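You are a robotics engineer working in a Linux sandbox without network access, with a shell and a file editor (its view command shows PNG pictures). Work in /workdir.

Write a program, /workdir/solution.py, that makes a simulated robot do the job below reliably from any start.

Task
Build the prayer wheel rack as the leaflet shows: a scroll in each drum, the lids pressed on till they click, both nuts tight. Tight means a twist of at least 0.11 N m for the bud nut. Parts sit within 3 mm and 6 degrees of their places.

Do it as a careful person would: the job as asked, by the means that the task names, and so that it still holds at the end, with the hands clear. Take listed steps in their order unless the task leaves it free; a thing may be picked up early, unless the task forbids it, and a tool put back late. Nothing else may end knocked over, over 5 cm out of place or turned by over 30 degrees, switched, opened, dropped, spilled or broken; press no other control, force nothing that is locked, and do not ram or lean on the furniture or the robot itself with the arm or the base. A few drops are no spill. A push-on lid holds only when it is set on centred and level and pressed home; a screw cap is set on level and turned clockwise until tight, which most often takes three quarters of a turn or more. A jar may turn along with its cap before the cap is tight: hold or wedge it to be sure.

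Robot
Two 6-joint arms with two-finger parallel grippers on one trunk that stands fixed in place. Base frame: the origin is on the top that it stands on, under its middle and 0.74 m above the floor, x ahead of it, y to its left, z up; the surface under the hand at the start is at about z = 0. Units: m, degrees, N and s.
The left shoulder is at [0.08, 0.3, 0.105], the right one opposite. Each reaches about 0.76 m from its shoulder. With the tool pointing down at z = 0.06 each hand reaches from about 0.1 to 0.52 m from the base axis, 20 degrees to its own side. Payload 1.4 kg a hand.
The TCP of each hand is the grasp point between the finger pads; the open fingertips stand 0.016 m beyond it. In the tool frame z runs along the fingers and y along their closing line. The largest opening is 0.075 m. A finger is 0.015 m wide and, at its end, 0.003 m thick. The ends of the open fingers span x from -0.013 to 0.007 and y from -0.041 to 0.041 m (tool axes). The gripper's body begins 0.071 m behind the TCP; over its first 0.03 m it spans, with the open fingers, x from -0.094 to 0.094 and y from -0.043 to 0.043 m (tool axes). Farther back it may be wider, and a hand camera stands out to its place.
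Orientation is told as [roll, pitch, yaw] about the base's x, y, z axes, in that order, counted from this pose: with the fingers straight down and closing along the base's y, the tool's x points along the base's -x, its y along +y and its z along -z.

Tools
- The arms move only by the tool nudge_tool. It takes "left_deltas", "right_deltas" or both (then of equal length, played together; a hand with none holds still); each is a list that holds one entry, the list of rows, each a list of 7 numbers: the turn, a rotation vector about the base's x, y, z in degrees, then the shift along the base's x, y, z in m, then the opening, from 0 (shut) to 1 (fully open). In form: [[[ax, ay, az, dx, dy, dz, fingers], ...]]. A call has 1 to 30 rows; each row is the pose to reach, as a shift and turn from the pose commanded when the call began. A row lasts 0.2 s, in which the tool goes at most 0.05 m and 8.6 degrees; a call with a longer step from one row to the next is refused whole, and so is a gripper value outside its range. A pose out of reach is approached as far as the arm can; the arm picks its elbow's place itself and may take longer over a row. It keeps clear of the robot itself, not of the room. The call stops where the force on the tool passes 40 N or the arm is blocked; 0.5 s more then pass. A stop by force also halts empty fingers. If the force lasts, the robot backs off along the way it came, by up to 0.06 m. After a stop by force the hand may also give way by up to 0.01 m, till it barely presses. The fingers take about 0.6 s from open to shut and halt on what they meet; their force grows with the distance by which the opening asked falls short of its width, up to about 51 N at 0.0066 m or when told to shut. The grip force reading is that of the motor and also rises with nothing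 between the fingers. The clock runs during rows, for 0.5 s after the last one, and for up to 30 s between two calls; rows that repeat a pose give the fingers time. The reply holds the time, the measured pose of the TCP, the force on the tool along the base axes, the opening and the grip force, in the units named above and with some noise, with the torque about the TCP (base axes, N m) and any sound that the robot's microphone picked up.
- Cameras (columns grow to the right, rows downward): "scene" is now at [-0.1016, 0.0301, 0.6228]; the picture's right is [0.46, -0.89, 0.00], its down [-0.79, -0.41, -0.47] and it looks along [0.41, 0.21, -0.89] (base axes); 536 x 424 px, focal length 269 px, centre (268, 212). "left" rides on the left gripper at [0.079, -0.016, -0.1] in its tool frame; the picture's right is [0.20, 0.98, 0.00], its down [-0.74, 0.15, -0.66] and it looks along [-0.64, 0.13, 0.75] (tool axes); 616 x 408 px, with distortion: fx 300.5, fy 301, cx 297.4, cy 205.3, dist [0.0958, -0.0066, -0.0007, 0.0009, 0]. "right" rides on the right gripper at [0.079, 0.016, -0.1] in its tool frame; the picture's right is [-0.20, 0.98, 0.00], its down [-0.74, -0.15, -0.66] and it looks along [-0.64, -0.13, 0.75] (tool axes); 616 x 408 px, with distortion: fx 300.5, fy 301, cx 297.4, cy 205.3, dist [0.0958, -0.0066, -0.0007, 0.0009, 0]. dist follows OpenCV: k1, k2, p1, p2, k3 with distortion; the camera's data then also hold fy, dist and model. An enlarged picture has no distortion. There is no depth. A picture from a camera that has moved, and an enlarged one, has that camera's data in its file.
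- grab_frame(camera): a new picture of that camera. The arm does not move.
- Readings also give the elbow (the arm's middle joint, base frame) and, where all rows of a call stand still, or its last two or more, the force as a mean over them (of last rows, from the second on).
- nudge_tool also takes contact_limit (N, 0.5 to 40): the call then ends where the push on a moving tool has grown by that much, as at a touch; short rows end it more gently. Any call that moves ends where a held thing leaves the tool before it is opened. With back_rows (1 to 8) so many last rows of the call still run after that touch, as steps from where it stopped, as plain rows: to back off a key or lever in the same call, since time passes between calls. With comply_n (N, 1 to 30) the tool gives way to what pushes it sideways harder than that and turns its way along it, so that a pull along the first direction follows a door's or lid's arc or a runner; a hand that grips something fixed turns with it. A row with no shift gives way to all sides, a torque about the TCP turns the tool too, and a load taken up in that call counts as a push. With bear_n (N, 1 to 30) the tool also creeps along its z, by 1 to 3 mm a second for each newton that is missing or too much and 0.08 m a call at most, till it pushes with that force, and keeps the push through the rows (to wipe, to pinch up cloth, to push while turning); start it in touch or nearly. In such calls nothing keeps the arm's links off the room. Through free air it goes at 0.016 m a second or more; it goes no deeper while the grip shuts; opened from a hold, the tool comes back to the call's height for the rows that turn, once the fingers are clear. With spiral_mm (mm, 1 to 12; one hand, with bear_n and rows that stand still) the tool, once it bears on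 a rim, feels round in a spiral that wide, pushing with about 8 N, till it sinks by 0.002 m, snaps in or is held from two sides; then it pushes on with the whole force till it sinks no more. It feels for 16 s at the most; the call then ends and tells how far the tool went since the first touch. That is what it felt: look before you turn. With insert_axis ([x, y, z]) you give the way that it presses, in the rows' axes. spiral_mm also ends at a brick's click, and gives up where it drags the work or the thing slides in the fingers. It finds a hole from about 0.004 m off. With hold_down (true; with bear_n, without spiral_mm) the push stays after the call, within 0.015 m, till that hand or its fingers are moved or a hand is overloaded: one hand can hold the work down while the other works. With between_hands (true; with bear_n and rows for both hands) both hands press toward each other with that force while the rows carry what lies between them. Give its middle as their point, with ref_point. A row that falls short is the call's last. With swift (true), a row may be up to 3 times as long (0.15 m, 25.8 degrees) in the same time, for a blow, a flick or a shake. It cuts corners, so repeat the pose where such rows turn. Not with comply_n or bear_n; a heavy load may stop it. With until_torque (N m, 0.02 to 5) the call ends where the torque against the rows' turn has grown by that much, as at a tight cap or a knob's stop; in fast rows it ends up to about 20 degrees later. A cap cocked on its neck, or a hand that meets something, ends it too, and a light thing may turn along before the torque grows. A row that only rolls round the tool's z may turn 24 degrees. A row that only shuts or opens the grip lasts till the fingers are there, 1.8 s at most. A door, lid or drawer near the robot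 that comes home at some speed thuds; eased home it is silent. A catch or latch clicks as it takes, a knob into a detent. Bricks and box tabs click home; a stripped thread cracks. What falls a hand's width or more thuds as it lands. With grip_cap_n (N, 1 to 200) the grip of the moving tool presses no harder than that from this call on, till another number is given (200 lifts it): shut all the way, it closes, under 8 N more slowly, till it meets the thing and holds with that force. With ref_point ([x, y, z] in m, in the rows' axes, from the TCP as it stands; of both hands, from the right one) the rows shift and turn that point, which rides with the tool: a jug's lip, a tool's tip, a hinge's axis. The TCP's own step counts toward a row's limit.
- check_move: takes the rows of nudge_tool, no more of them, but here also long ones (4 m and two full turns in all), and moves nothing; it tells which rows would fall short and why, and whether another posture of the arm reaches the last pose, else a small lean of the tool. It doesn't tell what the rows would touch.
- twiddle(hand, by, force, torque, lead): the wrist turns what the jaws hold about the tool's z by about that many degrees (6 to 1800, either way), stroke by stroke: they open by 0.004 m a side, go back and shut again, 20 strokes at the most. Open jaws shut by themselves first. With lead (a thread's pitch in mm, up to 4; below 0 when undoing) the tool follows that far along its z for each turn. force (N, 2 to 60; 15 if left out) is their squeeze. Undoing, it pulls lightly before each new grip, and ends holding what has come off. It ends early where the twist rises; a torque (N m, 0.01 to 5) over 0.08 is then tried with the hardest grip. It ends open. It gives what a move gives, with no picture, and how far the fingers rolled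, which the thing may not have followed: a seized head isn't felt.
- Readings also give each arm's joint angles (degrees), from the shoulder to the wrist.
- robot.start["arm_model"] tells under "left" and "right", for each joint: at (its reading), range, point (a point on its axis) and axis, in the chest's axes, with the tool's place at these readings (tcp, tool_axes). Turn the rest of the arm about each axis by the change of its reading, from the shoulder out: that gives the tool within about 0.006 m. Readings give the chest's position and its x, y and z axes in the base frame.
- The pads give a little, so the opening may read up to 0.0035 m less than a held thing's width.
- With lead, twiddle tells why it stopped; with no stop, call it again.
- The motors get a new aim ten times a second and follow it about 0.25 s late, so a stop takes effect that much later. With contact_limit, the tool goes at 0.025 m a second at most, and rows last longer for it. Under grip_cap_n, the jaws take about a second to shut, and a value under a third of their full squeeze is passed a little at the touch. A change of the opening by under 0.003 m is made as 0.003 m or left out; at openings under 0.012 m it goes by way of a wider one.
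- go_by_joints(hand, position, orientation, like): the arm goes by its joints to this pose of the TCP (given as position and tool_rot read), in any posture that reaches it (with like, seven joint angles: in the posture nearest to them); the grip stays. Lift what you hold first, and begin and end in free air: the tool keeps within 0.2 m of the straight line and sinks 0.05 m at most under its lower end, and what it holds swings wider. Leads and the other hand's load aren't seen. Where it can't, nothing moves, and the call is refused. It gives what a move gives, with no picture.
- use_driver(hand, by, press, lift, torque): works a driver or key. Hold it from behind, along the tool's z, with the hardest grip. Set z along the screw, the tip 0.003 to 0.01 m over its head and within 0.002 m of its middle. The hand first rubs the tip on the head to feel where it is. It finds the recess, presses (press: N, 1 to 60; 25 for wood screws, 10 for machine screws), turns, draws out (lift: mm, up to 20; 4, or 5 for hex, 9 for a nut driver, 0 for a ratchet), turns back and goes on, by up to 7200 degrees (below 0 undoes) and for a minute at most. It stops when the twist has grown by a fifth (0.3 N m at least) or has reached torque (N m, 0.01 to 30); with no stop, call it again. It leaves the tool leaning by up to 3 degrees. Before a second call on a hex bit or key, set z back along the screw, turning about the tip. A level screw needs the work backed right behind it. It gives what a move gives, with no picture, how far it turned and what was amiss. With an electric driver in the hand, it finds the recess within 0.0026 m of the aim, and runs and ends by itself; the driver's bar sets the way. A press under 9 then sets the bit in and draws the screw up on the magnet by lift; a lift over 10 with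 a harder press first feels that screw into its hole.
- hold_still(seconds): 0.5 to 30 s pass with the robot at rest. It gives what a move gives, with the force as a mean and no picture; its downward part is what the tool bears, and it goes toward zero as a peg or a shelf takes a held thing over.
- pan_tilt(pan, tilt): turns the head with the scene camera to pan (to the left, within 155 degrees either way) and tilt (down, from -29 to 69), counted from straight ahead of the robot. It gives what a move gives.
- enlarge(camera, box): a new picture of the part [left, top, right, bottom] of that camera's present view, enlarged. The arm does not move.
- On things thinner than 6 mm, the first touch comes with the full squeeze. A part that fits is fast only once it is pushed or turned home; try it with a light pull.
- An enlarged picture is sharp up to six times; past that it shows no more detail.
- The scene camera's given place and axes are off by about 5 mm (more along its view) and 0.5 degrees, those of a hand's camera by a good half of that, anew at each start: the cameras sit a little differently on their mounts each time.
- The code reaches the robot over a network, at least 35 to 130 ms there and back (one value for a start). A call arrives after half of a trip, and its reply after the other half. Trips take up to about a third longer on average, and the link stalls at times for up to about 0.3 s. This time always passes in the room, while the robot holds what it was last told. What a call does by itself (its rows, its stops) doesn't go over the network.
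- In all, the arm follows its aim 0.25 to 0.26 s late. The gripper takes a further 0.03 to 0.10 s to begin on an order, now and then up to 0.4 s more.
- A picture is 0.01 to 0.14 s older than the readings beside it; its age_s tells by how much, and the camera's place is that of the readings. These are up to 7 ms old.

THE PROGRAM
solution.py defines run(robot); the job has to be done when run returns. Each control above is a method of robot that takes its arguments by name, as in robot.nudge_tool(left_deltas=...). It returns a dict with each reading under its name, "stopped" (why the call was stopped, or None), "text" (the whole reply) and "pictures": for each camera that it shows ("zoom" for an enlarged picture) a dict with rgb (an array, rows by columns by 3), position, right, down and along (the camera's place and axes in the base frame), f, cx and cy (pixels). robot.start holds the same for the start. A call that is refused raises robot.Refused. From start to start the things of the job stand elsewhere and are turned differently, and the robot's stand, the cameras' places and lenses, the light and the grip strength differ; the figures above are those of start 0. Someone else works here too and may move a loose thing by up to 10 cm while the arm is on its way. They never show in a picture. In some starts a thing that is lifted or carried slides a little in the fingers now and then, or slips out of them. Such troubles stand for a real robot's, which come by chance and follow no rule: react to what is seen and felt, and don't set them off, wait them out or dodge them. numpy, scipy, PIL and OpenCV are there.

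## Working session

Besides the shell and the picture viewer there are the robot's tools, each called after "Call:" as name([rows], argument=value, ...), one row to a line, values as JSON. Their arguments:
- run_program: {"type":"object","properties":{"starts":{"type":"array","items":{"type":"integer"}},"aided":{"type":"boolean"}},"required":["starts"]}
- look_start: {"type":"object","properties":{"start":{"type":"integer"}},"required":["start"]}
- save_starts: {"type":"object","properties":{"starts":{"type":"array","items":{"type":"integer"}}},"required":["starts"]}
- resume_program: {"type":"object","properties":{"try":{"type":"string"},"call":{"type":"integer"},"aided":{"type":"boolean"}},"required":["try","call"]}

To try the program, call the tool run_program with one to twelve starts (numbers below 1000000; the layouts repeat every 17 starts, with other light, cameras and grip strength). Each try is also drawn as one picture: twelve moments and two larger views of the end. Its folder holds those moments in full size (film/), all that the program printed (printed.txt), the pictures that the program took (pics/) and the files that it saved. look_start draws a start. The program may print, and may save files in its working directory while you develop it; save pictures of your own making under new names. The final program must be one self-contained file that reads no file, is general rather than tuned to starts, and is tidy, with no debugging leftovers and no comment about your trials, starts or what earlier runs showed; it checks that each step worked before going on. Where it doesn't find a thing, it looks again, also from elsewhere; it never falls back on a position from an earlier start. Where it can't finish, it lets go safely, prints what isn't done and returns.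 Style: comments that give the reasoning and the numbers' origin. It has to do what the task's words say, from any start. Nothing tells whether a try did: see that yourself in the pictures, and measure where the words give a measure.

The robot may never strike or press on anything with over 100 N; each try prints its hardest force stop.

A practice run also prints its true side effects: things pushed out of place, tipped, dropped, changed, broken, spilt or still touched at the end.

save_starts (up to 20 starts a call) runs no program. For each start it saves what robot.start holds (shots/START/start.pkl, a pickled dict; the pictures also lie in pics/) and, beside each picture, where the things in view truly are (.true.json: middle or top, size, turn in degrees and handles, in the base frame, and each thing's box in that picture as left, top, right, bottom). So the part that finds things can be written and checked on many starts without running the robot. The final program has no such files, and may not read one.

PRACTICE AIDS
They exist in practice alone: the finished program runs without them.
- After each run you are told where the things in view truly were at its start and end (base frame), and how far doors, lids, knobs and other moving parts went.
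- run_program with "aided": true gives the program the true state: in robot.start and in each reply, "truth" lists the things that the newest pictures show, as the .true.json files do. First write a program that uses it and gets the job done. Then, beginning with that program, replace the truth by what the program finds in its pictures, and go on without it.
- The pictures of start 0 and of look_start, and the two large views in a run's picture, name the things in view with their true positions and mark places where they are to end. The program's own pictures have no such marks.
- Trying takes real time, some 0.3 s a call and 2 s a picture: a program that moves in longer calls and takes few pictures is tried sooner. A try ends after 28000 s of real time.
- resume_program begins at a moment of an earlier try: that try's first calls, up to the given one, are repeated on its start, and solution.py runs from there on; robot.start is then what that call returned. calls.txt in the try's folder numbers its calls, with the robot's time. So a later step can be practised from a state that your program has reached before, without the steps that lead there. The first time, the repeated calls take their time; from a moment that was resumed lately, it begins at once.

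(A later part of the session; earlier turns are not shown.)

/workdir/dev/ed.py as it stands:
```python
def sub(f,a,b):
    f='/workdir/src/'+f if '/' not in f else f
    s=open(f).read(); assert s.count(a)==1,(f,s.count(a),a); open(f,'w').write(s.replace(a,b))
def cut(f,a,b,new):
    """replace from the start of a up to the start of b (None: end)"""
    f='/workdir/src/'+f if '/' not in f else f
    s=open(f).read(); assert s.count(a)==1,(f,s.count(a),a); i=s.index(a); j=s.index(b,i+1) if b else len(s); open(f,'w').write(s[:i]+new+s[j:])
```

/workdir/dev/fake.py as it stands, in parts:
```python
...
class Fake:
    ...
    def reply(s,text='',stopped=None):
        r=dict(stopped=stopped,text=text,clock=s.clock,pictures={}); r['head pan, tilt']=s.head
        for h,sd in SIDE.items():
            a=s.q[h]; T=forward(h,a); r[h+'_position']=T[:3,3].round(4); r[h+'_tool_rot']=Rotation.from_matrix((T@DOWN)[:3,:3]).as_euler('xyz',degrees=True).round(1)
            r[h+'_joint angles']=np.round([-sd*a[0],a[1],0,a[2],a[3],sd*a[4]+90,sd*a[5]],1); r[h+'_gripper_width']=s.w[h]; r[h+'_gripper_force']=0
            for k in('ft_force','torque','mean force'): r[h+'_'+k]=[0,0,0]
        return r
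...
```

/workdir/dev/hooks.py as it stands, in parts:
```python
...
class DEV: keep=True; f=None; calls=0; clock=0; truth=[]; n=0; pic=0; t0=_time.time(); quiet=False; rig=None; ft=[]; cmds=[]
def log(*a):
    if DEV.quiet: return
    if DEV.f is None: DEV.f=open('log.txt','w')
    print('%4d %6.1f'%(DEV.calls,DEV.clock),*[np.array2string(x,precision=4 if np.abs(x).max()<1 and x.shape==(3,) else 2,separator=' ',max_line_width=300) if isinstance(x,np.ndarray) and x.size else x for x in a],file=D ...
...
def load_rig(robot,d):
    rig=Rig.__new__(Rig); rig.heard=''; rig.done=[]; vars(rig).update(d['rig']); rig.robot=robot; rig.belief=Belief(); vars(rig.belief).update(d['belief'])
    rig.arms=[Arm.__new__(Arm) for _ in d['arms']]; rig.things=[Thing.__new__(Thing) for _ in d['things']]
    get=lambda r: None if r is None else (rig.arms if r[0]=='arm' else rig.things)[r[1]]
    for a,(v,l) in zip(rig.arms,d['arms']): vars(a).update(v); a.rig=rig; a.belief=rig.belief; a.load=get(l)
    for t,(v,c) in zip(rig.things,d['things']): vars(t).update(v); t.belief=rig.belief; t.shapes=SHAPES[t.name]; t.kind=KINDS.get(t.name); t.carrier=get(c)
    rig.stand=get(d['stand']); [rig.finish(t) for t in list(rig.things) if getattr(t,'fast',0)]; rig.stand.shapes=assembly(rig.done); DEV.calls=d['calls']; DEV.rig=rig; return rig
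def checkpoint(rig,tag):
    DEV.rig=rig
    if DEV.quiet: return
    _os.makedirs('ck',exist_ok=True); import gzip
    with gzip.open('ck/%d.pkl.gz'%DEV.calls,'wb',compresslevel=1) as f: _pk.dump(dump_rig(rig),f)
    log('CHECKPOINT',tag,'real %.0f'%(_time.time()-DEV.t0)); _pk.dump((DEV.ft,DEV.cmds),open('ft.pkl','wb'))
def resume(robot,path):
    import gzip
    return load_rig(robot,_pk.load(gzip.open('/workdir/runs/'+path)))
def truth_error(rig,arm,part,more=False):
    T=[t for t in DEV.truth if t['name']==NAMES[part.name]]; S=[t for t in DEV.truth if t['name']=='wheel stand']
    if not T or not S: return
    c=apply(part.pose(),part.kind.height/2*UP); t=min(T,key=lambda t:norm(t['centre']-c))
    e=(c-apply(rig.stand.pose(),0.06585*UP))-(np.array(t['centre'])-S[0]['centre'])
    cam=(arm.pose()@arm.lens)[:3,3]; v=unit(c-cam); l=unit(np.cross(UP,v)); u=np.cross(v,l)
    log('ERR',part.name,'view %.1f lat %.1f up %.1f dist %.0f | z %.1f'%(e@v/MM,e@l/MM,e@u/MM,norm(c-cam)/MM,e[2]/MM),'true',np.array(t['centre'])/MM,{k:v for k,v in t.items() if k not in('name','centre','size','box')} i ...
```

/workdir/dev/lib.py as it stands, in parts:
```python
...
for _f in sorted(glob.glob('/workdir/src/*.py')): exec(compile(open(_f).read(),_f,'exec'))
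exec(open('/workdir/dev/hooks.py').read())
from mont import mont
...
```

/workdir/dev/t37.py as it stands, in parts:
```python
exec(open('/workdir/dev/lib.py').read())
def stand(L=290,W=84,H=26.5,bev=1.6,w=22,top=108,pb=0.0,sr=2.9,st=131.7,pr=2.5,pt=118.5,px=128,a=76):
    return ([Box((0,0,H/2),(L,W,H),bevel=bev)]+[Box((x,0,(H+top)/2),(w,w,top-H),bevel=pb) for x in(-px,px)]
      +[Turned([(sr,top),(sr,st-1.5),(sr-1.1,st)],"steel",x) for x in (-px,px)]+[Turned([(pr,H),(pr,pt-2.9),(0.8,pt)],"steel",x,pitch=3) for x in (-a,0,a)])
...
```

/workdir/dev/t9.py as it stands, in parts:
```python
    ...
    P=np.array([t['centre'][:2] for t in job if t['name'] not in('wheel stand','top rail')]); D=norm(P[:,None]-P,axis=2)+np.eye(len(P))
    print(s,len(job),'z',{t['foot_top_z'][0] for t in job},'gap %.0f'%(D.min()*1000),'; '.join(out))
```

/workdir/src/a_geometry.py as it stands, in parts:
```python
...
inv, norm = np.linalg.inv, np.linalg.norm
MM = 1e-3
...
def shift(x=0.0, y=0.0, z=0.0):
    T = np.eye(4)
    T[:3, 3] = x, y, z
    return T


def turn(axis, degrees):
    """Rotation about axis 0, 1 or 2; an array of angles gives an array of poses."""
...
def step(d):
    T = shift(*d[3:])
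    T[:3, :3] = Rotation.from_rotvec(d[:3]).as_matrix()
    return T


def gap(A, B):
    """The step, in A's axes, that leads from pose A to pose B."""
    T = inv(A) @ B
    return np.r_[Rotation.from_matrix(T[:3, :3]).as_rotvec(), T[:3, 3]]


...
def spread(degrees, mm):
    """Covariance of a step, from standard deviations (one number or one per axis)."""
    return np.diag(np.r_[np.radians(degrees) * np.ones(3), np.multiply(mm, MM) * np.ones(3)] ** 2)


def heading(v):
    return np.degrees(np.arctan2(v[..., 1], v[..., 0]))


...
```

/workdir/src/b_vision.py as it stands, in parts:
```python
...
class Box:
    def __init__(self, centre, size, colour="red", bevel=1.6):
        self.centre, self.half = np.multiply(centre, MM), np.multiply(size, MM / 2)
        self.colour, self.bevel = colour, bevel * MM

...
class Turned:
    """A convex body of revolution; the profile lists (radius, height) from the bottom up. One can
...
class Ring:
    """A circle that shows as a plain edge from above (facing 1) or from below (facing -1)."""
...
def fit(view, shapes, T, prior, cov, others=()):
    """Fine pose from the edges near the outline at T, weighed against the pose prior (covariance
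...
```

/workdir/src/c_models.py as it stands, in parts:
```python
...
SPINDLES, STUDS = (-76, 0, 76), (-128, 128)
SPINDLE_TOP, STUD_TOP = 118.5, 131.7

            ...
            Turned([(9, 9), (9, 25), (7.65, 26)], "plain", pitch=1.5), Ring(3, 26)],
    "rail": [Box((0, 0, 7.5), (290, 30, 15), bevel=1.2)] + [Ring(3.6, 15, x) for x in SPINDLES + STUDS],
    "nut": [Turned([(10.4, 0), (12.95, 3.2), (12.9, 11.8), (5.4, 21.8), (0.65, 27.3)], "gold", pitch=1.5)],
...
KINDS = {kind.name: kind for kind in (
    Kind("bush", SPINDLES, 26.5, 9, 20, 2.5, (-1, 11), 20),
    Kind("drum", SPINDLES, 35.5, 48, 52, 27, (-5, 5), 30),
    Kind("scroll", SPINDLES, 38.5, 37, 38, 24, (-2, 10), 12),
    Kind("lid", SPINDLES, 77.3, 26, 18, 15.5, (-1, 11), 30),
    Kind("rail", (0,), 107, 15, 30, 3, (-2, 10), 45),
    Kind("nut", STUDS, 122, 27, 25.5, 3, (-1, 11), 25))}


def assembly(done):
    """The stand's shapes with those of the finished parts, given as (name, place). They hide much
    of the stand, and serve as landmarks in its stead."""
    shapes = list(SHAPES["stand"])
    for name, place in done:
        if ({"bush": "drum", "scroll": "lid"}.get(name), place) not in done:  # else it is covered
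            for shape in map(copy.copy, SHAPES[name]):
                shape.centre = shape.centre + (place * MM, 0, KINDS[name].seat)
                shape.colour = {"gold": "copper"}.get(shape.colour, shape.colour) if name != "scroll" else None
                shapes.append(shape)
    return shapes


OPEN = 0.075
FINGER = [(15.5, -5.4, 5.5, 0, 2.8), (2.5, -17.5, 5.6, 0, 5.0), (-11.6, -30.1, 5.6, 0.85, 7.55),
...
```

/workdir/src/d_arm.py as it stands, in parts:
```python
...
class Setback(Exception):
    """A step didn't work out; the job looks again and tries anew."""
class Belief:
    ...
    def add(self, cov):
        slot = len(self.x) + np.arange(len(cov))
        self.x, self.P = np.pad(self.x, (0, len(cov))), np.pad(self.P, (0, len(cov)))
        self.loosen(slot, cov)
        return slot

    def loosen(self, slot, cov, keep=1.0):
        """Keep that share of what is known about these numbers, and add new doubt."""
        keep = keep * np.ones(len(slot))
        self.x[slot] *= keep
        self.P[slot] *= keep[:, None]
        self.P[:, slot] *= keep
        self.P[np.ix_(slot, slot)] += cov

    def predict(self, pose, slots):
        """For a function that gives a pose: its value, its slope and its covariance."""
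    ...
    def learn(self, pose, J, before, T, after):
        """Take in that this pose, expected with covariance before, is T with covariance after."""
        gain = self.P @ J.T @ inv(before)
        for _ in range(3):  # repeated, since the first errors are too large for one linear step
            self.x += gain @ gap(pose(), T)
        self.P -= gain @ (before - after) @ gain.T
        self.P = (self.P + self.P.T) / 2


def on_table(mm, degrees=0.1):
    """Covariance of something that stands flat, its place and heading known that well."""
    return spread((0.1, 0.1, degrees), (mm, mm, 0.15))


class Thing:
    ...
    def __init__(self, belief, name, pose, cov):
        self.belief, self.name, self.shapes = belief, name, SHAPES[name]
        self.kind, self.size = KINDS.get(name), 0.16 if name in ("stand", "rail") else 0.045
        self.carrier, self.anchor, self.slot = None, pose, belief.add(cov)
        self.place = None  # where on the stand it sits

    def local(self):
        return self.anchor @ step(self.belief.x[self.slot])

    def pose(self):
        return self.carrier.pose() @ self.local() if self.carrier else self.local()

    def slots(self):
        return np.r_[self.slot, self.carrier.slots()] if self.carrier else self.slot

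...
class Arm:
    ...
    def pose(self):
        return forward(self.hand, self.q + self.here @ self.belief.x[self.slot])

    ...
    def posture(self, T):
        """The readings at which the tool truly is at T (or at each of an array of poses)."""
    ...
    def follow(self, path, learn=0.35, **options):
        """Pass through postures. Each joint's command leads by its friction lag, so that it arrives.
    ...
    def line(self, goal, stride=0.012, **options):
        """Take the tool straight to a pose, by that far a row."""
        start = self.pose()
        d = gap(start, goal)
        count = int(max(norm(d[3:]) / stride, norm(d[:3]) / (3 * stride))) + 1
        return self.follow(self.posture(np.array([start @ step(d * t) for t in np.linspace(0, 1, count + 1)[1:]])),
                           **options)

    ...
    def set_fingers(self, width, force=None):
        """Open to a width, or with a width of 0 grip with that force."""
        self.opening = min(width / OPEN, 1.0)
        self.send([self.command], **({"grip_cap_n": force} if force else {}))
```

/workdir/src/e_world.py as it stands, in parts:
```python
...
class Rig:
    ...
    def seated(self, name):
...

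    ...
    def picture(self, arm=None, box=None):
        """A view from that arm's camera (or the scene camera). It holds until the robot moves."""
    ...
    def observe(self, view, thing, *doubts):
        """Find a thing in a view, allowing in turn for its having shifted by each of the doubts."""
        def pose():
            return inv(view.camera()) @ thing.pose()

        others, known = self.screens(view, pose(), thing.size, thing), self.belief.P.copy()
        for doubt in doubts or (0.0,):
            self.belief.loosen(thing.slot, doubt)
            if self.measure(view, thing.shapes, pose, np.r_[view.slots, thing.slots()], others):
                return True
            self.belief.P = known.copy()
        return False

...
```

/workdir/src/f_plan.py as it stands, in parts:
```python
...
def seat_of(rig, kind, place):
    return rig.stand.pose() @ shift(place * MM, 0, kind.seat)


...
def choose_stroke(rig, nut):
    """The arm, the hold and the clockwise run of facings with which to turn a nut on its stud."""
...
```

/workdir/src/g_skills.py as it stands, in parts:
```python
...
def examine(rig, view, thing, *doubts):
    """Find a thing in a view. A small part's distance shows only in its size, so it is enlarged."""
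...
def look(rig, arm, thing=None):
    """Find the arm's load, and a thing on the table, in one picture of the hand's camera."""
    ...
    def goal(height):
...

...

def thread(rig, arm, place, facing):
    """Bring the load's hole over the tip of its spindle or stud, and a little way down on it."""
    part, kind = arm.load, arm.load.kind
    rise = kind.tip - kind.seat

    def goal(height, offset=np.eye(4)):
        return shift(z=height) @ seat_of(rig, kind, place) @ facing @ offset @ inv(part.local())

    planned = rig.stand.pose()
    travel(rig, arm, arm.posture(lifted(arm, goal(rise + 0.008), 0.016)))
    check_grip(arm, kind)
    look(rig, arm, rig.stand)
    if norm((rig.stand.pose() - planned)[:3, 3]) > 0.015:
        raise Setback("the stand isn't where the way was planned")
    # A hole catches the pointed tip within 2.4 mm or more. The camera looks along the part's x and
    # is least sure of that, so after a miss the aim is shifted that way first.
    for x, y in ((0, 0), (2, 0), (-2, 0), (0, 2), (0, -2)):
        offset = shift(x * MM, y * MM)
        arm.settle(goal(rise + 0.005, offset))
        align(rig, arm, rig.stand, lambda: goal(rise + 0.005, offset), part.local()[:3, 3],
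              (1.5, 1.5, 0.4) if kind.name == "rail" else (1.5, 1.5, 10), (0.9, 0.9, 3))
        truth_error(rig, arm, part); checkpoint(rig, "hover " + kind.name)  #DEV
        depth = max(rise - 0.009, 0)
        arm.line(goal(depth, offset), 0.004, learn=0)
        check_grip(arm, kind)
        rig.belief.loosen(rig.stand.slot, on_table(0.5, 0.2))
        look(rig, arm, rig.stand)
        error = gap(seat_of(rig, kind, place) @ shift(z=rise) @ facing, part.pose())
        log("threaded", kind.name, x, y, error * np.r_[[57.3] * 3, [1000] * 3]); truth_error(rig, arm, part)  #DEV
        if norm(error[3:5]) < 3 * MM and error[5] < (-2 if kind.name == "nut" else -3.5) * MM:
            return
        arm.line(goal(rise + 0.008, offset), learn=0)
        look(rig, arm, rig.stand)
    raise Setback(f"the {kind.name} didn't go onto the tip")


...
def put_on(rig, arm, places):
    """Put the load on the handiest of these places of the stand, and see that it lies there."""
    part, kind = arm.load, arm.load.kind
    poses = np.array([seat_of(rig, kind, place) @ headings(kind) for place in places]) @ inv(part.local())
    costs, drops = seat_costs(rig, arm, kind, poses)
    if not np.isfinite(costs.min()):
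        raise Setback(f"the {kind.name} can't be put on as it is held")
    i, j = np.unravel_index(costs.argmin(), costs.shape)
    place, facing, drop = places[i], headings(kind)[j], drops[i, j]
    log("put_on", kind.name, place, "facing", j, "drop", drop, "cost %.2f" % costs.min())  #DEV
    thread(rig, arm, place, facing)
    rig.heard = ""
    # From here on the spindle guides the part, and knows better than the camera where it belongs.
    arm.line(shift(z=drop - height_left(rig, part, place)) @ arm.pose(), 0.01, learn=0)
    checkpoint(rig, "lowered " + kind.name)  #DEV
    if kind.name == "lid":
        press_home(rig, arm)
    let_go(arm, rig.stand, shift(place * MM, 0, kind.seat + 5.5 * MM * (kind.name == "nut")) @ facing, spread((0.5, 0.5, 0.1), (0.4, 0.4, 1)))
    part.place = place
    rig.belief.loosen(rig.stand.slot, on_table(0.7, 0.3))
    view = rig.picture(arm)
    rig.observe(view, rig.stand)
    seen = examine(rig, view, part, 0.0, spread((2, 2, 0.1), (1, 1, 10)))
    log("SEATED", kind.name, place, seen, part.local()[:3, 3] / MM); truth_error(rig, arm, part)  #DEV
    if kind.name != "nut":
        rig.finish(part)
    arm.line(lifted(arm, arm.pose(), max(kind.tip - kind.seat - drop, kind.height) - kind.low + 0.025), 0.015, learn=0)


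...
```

View /tmp/m.png

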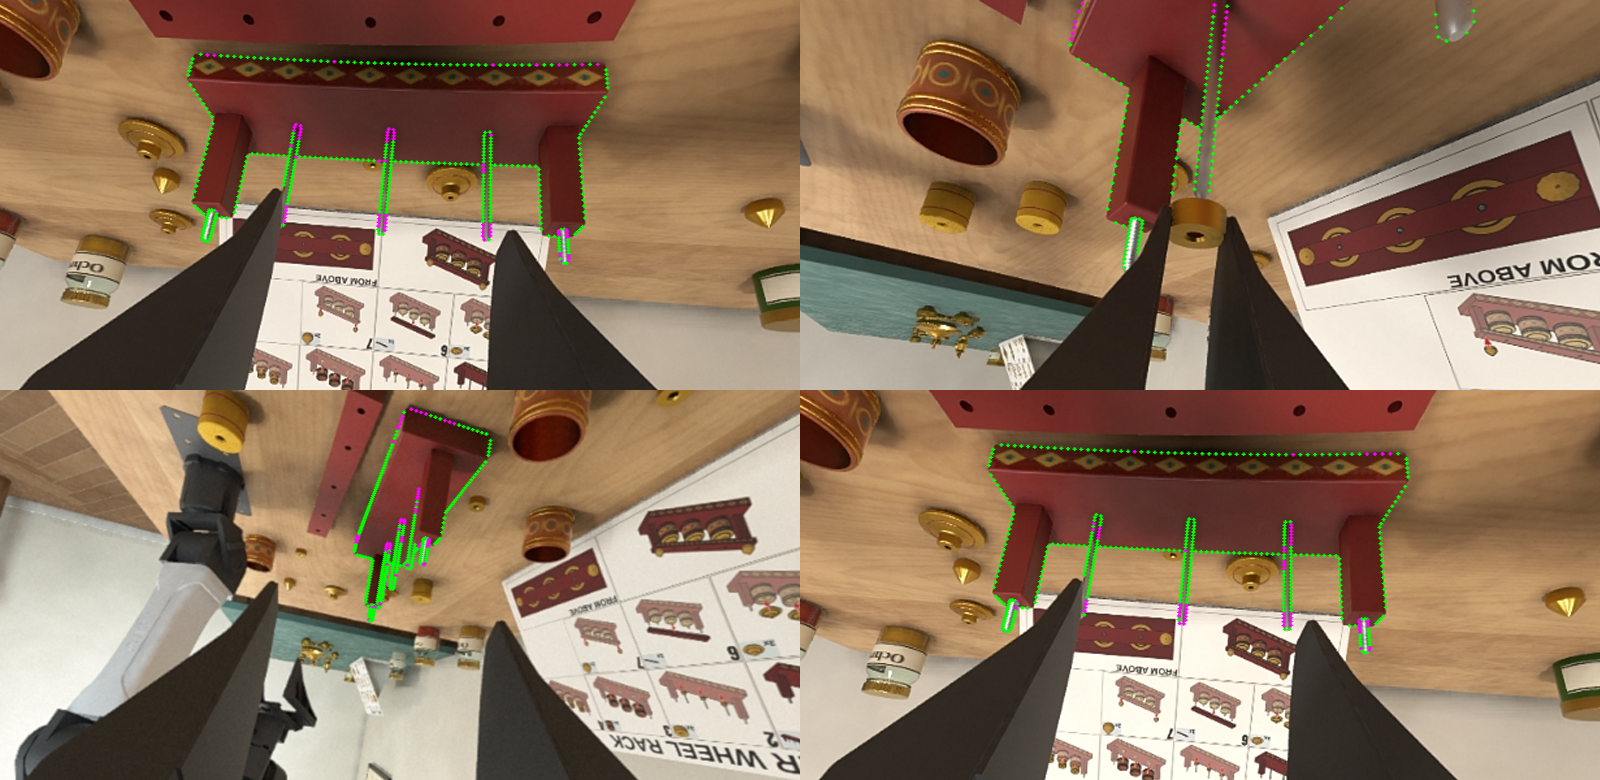

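```bash
cd /workdir; cat > /tmp/e.py <<'E'
import sys; sys.path.insert(0,'/workdir/dev')
from ed import *
cut('c_models.py','SPINDLE_TOP, STUD_TOP =','    "bush":','''SPINDLE_TOP, STUD_TOP = 118, 131
NUT_ENTERS = 3.8  # how far a nut goes over its stud before the thread has to be turned

SHAPES = {
    "stand": [Box((0, 0, 13.85), (290, 83.8, 24.3), bevel=2)]
    + [Box((x, 0, 66.25), (22.3, 22.3, 80.5), bevel=2) for x in STUDS]
    + [Turned([(2.7, 106.5), (2.7, 128.8), (1.6, 130.3)], "steel", x) for x in STUDS]
    + [Turned([(2.55, 26), (2.55, 114.8), (0.8, 117.7)], "steel", x, pitch=3) for x in SPINDLES],
''')
sub('c_models.py','[Box((0, 0, 7.5), (290, 30, 15), bevel=1.2)] + [Ring(3.6, 15, x) for x in SPINDLES + STUDS],','[Box((0, 0, 7.5), (290.3, 30.2, 15))] + [Ring(3.3, 15, x) for x in SPINDLES]\n    + [Ring(3.7, 15, x) for x in STUDS],')
sub('b_vision.py','colour="red", bevel=1.6','colour="red", bevel=0')
sub('c_models.py','"bush", SPINDLES, 26.5,','"bush", SPINDLES, 26,')
sub('c_models.py','"drum", SPINDLES, 35.5,','"drum", SPINDLES, 35,')
sub('c_models.py','"scroll", SPINDLES, 38.5,','"scroll", SPINDLES, 38.2,')
sub('c_models.py','"lid", SPINDLES, 77.3,','"lid", SPINDLES, 77,')
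sub('c_models.py','(0,), 107,','(0,), 106.4,')
sub('c_models.py','STUDS, 122, 27, 25.5, 3, (-1, 11), 25)','STUDS, 121.4, 27, 25.5, 3, (-1, 11), 40)')
cut('c_models.py','def assembly','OPEN = 0.075','''def assembly(done):
    """The stand's shapes with those of the finished parts, given as (name, place). The rail serves
    as a landmark too; the others only hide things, for the drums' bright bands mislead a fit."""
    shapes = list(SHAPES["stand"])
    for name, place in done:
        if ({"bush": "drum", "scroll": "lid"}.get(name), place) not in done:  # else it is covered
            for shape in map(copy.copy, SHAPES[name]):
                shape.centre = shape.centre + (place * MM, 0, KINDS[name].seat)
                shape.colour = shape.colour if name == "rail" else None
                shapes.append(shape)
    return shapes


''')
sub('d_arm.py','''        self.P = (self.P + self.P.T) / 2
''','''        self.P = (self.P + self.P.T) / 2

    def impose(self, pose, slots, T, cov):
        """Take in that a pose is T, to within the covariance cov."""
        prior, J, before = self.predict(pose, slots)
        after = inv(inv(before) + inv(cov))
        self.learn(pose, J, before, prior @ step(after @ inv(cov) @ gap(prior, T)), after)
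''')
sub('d_arm.py','''        self.place = None  # where on the stand it sits
''','''        self.place = None  # where on the stand it sits
        # Highlights lead a fit astray alike in every picture: in tilt (rad) and in distance (as a
        # share of it), and most of all on the small, faceted nut.
        shine = {"nut": 1, "stand": 0.01, "rail": 0.01}.get(name, 0.25)
        self.bias = belief.add(np.diag([0.035, 0.035, 0.015]) ** 2 * shine ** 2)
''')
sub('d_arm.py','''    def slots(self):
        return np.r_[self.slot, self.carrier.slots()] if''','''    def seen(self, camera):
        """Its pose before a camera as a fit would find it."""
        middle, (roll, pitch, far) = shift(z=self.kind.height / 2 if self.kind else 0), self.belief.x[self.bias]
        T = inv(camera) @ self.pose() @ middle @ step([roll, pitch, 0, 0, 0, 0])
        return shift(*far * T[:3, 3]) @ T @ inv(middle)

    def slots(self):
        return np.r_[self.slot, self.carrier.slots()] if''')
sub('e_world.py','''            return inv(view.camera()) @ thing.pose()

        others, known''','''            return thing.seen(view.camera())

        others, known''')
sub('e_world.py','np.r_[view.slots, thing.slots()], others','np.r_[view.slots, thing.slots(), thing.bias], others')
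sub('g_skills.py','def thread(rig','''def gauge(rig, arm, place, facing):
    """Stand the held nut on the rail for a moment. That tells its distance from the camera, which
    pictures alone give only to some 3 mm: too little to tell the stud's top from its thread."""
    nut = arm.load

    def spot():  # midway between the stud and the next hole
        return seat_of(rig, nut.kind, 0.8 * place) @ facing

    arm.line(shift(z=0.008) @ spot() @ inv(nut.local()))
    look(rig, arm, rig.stand)
    arm.line(shift(z=-0.005) @ spot() @ inv(nut.local()), 0.004, learn=0)
    look(rig, arm, rig.stand)
    log("gauge", gap(spot(), nut.pose()) * np.r_[[57.3] * 3, [1000] * 3]); truth_error(rig, arm, nut)  #DEV
    if abs(gap(spot(), nut.pose())[5]) > 4.5 * MM:
        raise Setback("the nut didn't come to stand on the rail")
    rig.belief.impose(lambda: inv(spot()) @ nut.pose(), np.r_[rig.stand.slots(), nut.slots()], np.eye(4),
                      spread((1, 1, 90), (100, 100, 0.2)))
    log("gauged", gap(spot(), nut.pose()) * np.r_[[57.3] * 3, [1000] * 3], rig.belief.x[nut.bias]); truth_error(rig, arm, nut)  #DEV
    arm.line(shift(z=0.018) @ arm.pose(), learn=0)


def thread(rig''')
sub('g_skills.py','''    # A hole catches the pointed''','''    if kind.name == "nut":
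        gauge(rig, arm, place, facing)
    push, enough = (6 * MM, NUT_ENTERS / 2 * MM) if kind.name == "nut" else (9 * MM, 3.5 * MM)
    # A hole catches the pointed''')
sub('g_skills.py','''        depth = max(rise - 0.009, 0)
        arm.line(goal(depth, offset)''','''        arm.line(goal(rise - push, offset)''')
sub('g_skills.py','error[5] < (-2 if kind.name == "nut" else -3.5) * MM:','error[5] < -enough:')
sub('g_skills.py','''    arm.line(shift(z=drop - height_left''','''    rest = kind.tip - NUT_ENTERS * MM if kind.name == "nut" else kind.seat
    arm.line(shift(z=drop + rest - kind.seat - height_left''')
sub('g_skills.py','kind.seat + 5.5 * MM * (kind.name == "nut"))','rest)')
H='/workdir/dev/hooks.py'
sub(H,"t.carrier=get(c)","t.carrier=get(c); t.bias=t.bias if hasattr(t,'bias') else rig.belief.add(np.diag([0.035,0.035,0.015])**2*({'nut':1}.get(t.name,0.01))**2)")
E
python /tmp/e.py && ./res 018_start1 587
```

```text
1863 lines
```

Call:
resume_program(try="018_start1", call=587, aided=true)

```text
start 1: the program ran to its end; ended at 951 s after 279 calls; force stops 0; side effects: none; picture: runs/020_start1/film.png
truly, at the start (base frame, m): wheel stand middle [0.276, 0.07, 0.066], turned -90.0 degrees; wheel drum middle [0.201, 0.335, 0.024], turned -49.0 degrees; paper scroll middle [0.401, 0.543, 0.019], turned 147.0 degrees; bearing bush middle [0.118, 0.113, 0.005], turned 10.0 degrees; wheel drum middle [0.11, 0.483, 0.024], turned 135.0 degrees; paper scroll middle [0.273, -0.276, 0.019], turned 119.0 degrees; bearing bush middle [0.126, -0.015, 0.005], turned -129.0 degrees; wheel drum middle [0.198, -0.161, 0.024], turned 4.0 degrees; paper scroll middle [0.202, -0.349, 0.019], turned 65.0 degrees; top rail middle [0.195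, 0.059, 0.008], turned -89.0 degrees; drum lid middle [0.375, 0.128, 0.013], turned -180.0 degrees; drum lid middle [0.334, -0.166, 0.013], turned -34.0 degrees; drum lid middle [0.517, -0.254, 0.013], turned -170.0 degrees; bud nut middle [0.408, 0.439, 0.014], turned -23.0 degrees; bud nut middle [0.403, -0.193, 0.014], turned -98.0 degrees; lid middle [0.545, -0.53, 0.104], turned -90.0 degrees
truly, at the end (base frame, m): wheel stand middle [0.276, 0.069, 0.066], turned -90.0 degrees; wheel drum middle [0.276, 0.145, 0.059], turned -175.0 degrees; wheel drum middle [0.276, 0.069, 0.059], turned -27.0 degrees; wheel drum middle [0.275, -0.006, 0.059], turned -2.0 degrees; top rail middle [0.276, 0.07, 0.114], turned -90.0 degrees; drum lid middle [0.275, -0.006, 0.09], turned -150.0 degrees; drum lid middle [0.276, 0.069, 0.09], turned -40.0 degrees; drum lid middle [0.276, 0.145, 0.09], turned -104.0 degrees; bud nut middle [0.276, 0.197, 0.137], turned -66.0 degrees; bud nut middle [0.275, -0.059, 0.14], turned 105.0 degrees; cinnabar jar middle [0.545, -0.53, 0.054], turned -90.0 degrees; lid middle [0.585, 0.61, 0.065], turned -90.0 degrees
```

```bash
cd /workdir; W=230 ./sg 020 0 9999 "gauge" | sed "s/'yaw'/yaw/; s/'tilt'/tilt/; s/'foot_top_z'/z/" | head -90
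```

```text
 587 0.0 PLAN nut [0.4806 0.4025 0. ] 128 left grasp 5 facing 1 cost 1.56 take 0.20 give 1.15 None
 612 597.4 put_on nut 128 facing 20 drop 0.0 cost 1.34
 620 606.1 fit nut left BAD share 0.43 n 50 maha 0.7 d [-0. 0.22 -0. 0.12 0.01 0.08] sd [0.3132 0.1392 0.2135] f 300 swell -0.16
 621 606.1 gauge [-0.99 8.52 -0.01 0.14 -0.51 -0.08]
 621 606.1 ERR nut view 3.0 lat 0.2 up 0.2 dist 140 | z -1.2 true [275. 172. 136.]
 621 606.1 gauged [-0.04 2.74 -0.04 1.54 -0.24 -0.19] [0.0103 0.0151 0.0078]
 621 606.1 ERR nut view 3.0 lat 0.2 up 0.3 dist 140 | z -1.1 true [275. 172. 136.]
 628 612.2 ERR nut view 2.8 lat 0.1 up 0.3 dist 140 | z -0.9 true [273. 199. 152.]
 631 614.4 threaded nut 0 0 [0.08 -0.48 0.44 0.85 0.2 -3.58]
 631 614.4 ERR nut view 2.5 lat -0.4 up 0.3 dist 140 | z -0.9 true [275. 198. 142.]
 635 617.7 SEATED nut 128 True [128.1 0.48 127.65]
 635 617.7 ERR nut view -0.5 lat -0.1 up 0.2 dist 138 | z 0.4 true [276. 197. 141.]
 636 619.8 STROKE left cost 1.91 [-306 -426] tilt 20
 639 623.2 fit nut left BAD share 0.50 n 84 maha 1.3 d [-0.17 -0.07 0.04 0.15 0.11 -0.5 ] sd [0.1893 0.3657 0.5184] f 1024 swell -0.04
 648 629.6 CHECKPOINT stroke real 111
 650 637.9 stroke 0 from 53.7 to -65.3 None [0.07, 0.04, 0.08] [-3.3, -1.2, 0.3] 0.0257
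 650 637.9 ERR nut view -0.3 lat -0.3 up 0.2 dist 135 | z 0.3 true [276. 197. 141.] {yaw: 172.0, tilt: 0, z: [0.127, 0.154]}
 659 647.1 CHECKPOINT stroke real 174
 661 656.5 stroke 1 from 54.4 to -65.5 None [0.04, 0.1, 0.07] [-3.4, 0.3, 0.4] 0.0251
 661 656.5 ERR nut view 0.2 lat 0.1 up 1.2 dist 135 | z 0.9 true [276. 197. 140.] {yaw: 53.0, tilt: 0, z: [0.127, 0.154]}
 667 663.0 CHECKPOINT stroke real 244
 669 673.0 stroke 2 from 54.3 to -65.6 None [0.06, -0.01, 0.08] [-3.0, -0.1, 0.4] 0.0251
 669 673.0 ERR nut view 0.3 lat 0.3 up 0.9 dist 135 | z 0.6 true [276. 197. 140.] {yaw: -66.0, tilt: 0, z: [0.126, 0.154]}
 675 679.5 CHECKPOINT stroke real 310
 677 688.9 stroke 3 from 54.4 to -65.9 None [0.03, 0.08, 0.08] [-3.5, -0.1, 0.1] 0.0257
 677 688.9 ERR nut view 0.4 lat 0.3 up 0.6 dist 136 | z 0.3 true [276. 197. 140.] {yaw: 173.0, tilt: 0, z: [0.126, 0.153]}
 683 695.4 CHECKPOINT stroke real 374
 685 706.0 stroke 4 from 54.7 to -65.7 None [0.05, 0.07, 0.1] [-3.6, -0.3, -0.2] 0.0251
 685 706.0 ERR nut view 0.2 lat 0.3 up 0.6 dist 137 | z 0.4 true [276. 197. 139.] {yaw: 53.0, tilt: 0, z: [0.126, 0.153]}
 694 715.1 CHECKPOINT stroke real 449
 696 725.2 stroke 5 from 54.5 to -65.7 None [0.06, -0.02, 0.07] [-3.1, 0.1, -3.7] 0.0251
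 696 725.2 ERR nut view 0.2 lat 0.5 up 0.6 dist 135 | z 0.4 true [276. 197. 139.] {yaw: -67.0, tilt: 0, z: [0.125, 0.153]}
 702 732.1 CHECKPOINT stroke real 526
 704 742.4 stroke 6 from 54.2 to -65.3 None [0.04, 0.05, 0.07] [-2.8, 0.8, 1.1] 0.0257
 704 742.4 ERR nut view 0.4 lat 0.5 up 0.6 dist 137 | z 0.2 true [276. 197. 139.] {yaw: 175.0, tilt: 0, z: [0.125, 0.152]}
 710 748.6 CHECKPOINT stroke real 601
 712 758.9 stroke 7 from 54.8 to -65.5 None [0.06, 0.04, 0.09] [-3.6, 0.8, -0.2] 0.0251
 712 758.9 ERR nut view 0.1 lat 0.5 up 1.3 dist 137 | z 1.0 true [276. 197. 138.] {yaw: 54.0, tilt: 0, z: [0.125, 0.152]}
 718 765.4 CHECKPOINT stroke real 677
 720 776.0 stroke 8 from 54.6 to -65.2 None [0.09, 0.14, 0.1] [-3.7, 0.9, 0.5] 0.0251
 720 776.0 ERR nut view 0.3 lat 0.5 up 1.0 dist 137 | z 0.7 true [276. 197. 138.] {yaw: -65.0, tilt: 0, z: [0.124, 0.152]}
 726 782.5 CHECKPOINT stroke real 752
 728 793.5 stroke 9 from 54.6 to -65.9 None [0.01, -0.1, 0.11] [-3.4, 0.4, -0.6] 0.0259
 728 793.5 ERR nut view 0.5 lat 0.6 up 0.8 dist 137 | z 0.4 true [276. 197. 138.] {yaw: 175.0, tilt: 0, z: [0.124, 0.151]}
 734 800.0 CHECKPOINT stroke real 826
 736 809.9 stroke 10 from 54.6 to -65.5 None [0.08, 0.0, 0.06] [-2.9, 0.3, 1.1] 0.0248
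 736 809.9 ERR nut view 0.1 lat 0.5 up 1.4 dist 137 | z 1.1 true [276. 197. 137.] {yaw: 55.0, tilt: 0, z: [0.124, 0.151]}
 742 816.3 CHECKPOINT stroke real 896
 744 826.6 stroke 11 from 55.1 to -65.6 None [0.08, -0.06, 0.04] [-4.1, 0.2, 0.1] 0.0248
 744 826.6 ERR nut view 0.3 lat 0.5 up 1.1 dist 137 | z 0.7 true [276. 197. 137.] {yaw: -66.0, tilt: 0, z: [0.124, 0.151]}
 751 835.7 PLAN nut [0.4028 -0.1899 0. ] -128 right grasp 6 facing 1 cost 1.60 take 0.31 give 1.18 None
 755 843.1 fit nut right BAD share 0.48 n 84 maha 5.4 d [0.2 -0.67 -0.06 0.08 -0.06 -0.42] sd [0.436 0.0791 0.4612] f 927 swell -0.05
 768 853.2 put_on nut -128 facing 29 drop 0.0 cost 1.56
 777 862.0 gauge [-0.87 -1.25 -0.48 1.85 -4.52 3.13]
 777 862.0 ERR nut view -4.8 lat -0.3 up 1.7 dist 136 | z 3.5 true [282. -29. 135.]
 777 862.0 gauged [-0.5 -0.4 -0.5 5.58 -5.23 0.49] [-0.0097 0.0078 -0.0255]
 777 862.0 ERR nut view -0.1 lat -0.3 up 0.8 dist 138 | z 0.8 true [282. -29. 135.]
 790 872.3 ERR nut view -2.7 lat -1.4 up 1.3 dist 138 | z 2.3 true [275. -57. 150.]
 793 874.6 threaded nut 0 0 [-0.29 -0.51 0.15 0.27 0.14 0.53]
 793 874.6 ERR nut view -2.0 lat -0.5 up 1.0 dist 138 | z 1.7 true [276. -57. 144.]
 805 883.0 ERR nut view -2.7 lat -0.9 up 1.5 dist 138 | z 2.5 true [276. -55. 146.]
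 808 885.0 threaded nut 2 0 [-0.56 -1.02 0.31 4.68 -0.54 1.9 ]
 808 885.0 ERR nut view -3.0 lat -0.6 up 0.8 dist 138 | z 1.9 true [278. -52. 145.]
 820 893.3 ERR nut view -3.5 lat -0.5 up 1.2 dist 138 | z 2.5 true [276. -59. 146.]
 823 895.4 threaded nut -2 0 [-0.25 -0.76 -0.16 -1.61 0.45 -2.53]
 823 895.4 ERR nut view -1.7 lat -0.8 up 1.0 dist 138 | z 1.6 true [275. -59. 141.]
 827 898.1 SEATED nut -128 True [-128.03 0.23 127.4 ]
 827 898.1 ERR nut view 0.3 lat -0.8 up 0.8 dist 138 | z 0.6 true [275. -59. 141.]
 828 900.4 STROKE right cost 1.95 [-330 -450] tilt 20
 831 903.0 fit nut right BAD share 0.49 n 80 maha 2.7 d [-0.14 -0.11 0.1 0.56 0.25 -0.99] sd [0.4 0.1639 0.4789] f 999 swell -0.11
 846 914.1 CHECKPOINT stroke real 1151
 848 923.6 stroke 0 from 29.9 to -89.1 None [-0.02, 0.03, 0.06] [-0.4, -5.5, 0.1] 0.0254
 848 923.6 ERR nut view 0.6 lat 1.1 up 0.9 dist 132 | z 0.5 true [275. -59. 141.] {yaw: -152.0, tilt: 0, z: [0.127, 0.154]}
 860 934.8 CHECKPOINT stroke real 1220
 862 943.4 TEXT nudge_tool right joints allow a turn about the tool's z of: [80.0, -170.0] | stopped in row 21 (right hand): the torque grew by the amount asked; the commanded pose is now the measured one
 862 943.4 stroke 1 from 30.2 to -74.7 stopped in row 21 (right hand): the torque grew by the amount asked; the commanded pose is now the measured one [0.14, 0.03, -0.07] [2.5, 2.8, 0.7] 0.0251
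 862 943.4 ERR nut view 0.5 lat 1.1 up 0.0 dist 133 | z -0.2 true [275. -59. 140.] {yaw: 104.0, tilt: 0, z: [0.127, 0.154]}
 864 945.0 TEXT go_by_joints 
```

```bash
cd /workdir; cp -r src bak/src_020; cat > dev/x_nut.py <<'E'
def run(robot):
    rig=resume(robot,'RUN/ck/CALL.pkl.gz')
    nut=rig.seated('nut')[0]; arm,hold,arc=choose_stroke(rig,nut)
    def goal(height=0.0,yaw=arc[0]): return shift(z=height)@nut.pose()@turn(2,yaw)@hold
    def tell(tag,reply):
        F=np.array(reply[arm.hand+'_ft_force']); M=np.array(reply[arm.hand+'_torque']); r=(arm.pose()-nut.pose())[:3,3]
        t=[t for t in DEV.truth if t['name']=='bud nut' and t['centre'][2]>0.1]; s=[t for t in DEV.truth if t['name']=='wheel stand']
        yaw=heading((inv(nut.pose())@arm.pose()@inv(hold))[:3,0])
        log('X',tag,'yaw %.1f twist %.3f'%(yaw,(M+np.cross(r,F))[2]),M,F,arm.width,t and (t[0]['yaw'],t[0]['foot_top_z']),s and (s[0]['yaw'],s[0]['centre'][:2]),rig.heard,'real %.0f'%(_time.time()-DEV.t0))
        return t[0]['yaw'] if t else 0
    fine=np.linspace(arc[0],arc[-1],17)
    last=None
    for k in range(14):
        arm.set_fingers(0,8)
        y=tell('stroke',arm.follow(arm.posture(goal(-2*MM,fine)),learn=0))
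        arm.set_fingers(nut.kind.width+0.012)
        if last is not None and (last-y)%360<30: break
        last=y
        r=arm.follow(arm.posture(goal(0,fine[::-1]))); tell('back',r)
        t0=_time.time(); look(rig,arm,rig.stand); log('look took',_time.time()-t0)
        rig.belief.loosen(nut.slot,spread(0.1,(0.1,0.1,0.5))); examine(rig,rig.picture(arm),nut); log('X height',nut.local()[2,3])
    for grip in (8,14,22,35,50):
        arm.follow(arm.posture(goal(0,np.linspace(arc[-1],arc[10]+6,8))))
        look(rig,arm,rig.stand)
        r=arm.follow(arm.posture(goal(0,np.linspace(arc[10]+6,arc[10],3)))); tell('free',r)
        checkpoint(rig,'grip')
        arm.set_fingers(0,grip)
        for a in np.arange(2,42,3):
            tell('grip %d'%grip,arm.follow(arm.posture(goal(-2*MM,np.array([arc[10]-a]))),learn=0))
        arm.set_fingers(nut.kind.width+0.012)
        arm.follow(arm.posture(goal(0,np.linspace(arc[10]-42,arc[-1],3))))
E
./res 020_start1 742 x_nut.py
```

```text
1890 lines
```

Call:
resume_program(try="020_start1", call=742, aided=true)

```text
start 1: the program ran to its end; ended at 1036 s after 152 calls; force stops 0; side effects: none; picture: runs/021_start1/film.png
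truly, at the start (base frame, m): wheel stand middle [0.276, 0.07, 0.066], turned -90.0 degrees; wheel drum middle [0.201, 0.335, 0.024], turned -49.0 degrees; paper scroll middle [0.401, 0.543, 0.019], turned 147.0 degrees; bearing bush middle [0.118, 0.113, 0.005], turned 10.0 degrees; wheel drum middle [0.11, 0.483, 0.024], turned 135.0 degrees; paper scroll middle [0.273, -0.276, 0.019], turned 119.0 degrees; bearing bush middle [0.126, -0.015, 0.005], turned -129.0 degrees; wheel drum middle [0.198, -0.161, 0.024], turned 4.0 degrees; paper scroll middle [0.202, -0.349, 0.019], turned 65.0 degrees; top rail middle [0.195, 0.059, 0.008], turned -89.0 degrees; drum lid middle [0.375, 0.128, 0.013], turned -180.0 degrees; drum lid middle [0.334, -0.166, 0.013], turned -34.0 degrees; drum lid middle [0.517, -0.254, 0.013], turned -170.0 degrees; bud nut middle [0.408, 0.439, 0.014], turned -23.0 degrees; bud nut middle [0.403, -0.193, 0.014], turned -98.0 degrees; lid middle [0.545, -0.53, 0.104], turned -90.0 degrees
truly, at the end (base frame, m): wheel stand middle [0.276, 0.069, 0.066], turned -90.0 degrees; wheel drum middle [0.276, 0.145, 0.059], turned -175.0 degrees; wheel drum middle [0.275, 0.069, 0.059], turned -27.0 degrees; wheel drum middle [0.275, -0.006, 0.059], turned -2.0 degrees; top rail middle [0.275, 0.07, 0.114], turned -90.0 degrees; drum lid middle [0.275, -0.006, 0.09], turned -150.0 degrees; drum lid middle [0.275, 0.069, 0.09], turned -40.0 degrees; drum lid middle [0.276, 0.145, 0.09], turned -104.0 degrees; bud nut middle [0.276, 0.197, 0.135], turned -85.0 degrees; bud nut middle [0.403, -0.193, 0.014], turned -98.0 degrees; leaflet middle [0.559, 0.048, 0.133], turned -92.0 degrees; lid middle [0.545, -0.53, 0.104], turned -90.0 degrees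; cinnabar jar middle [0.545, -0.53, 0.054], turned -90.0 degrees
```

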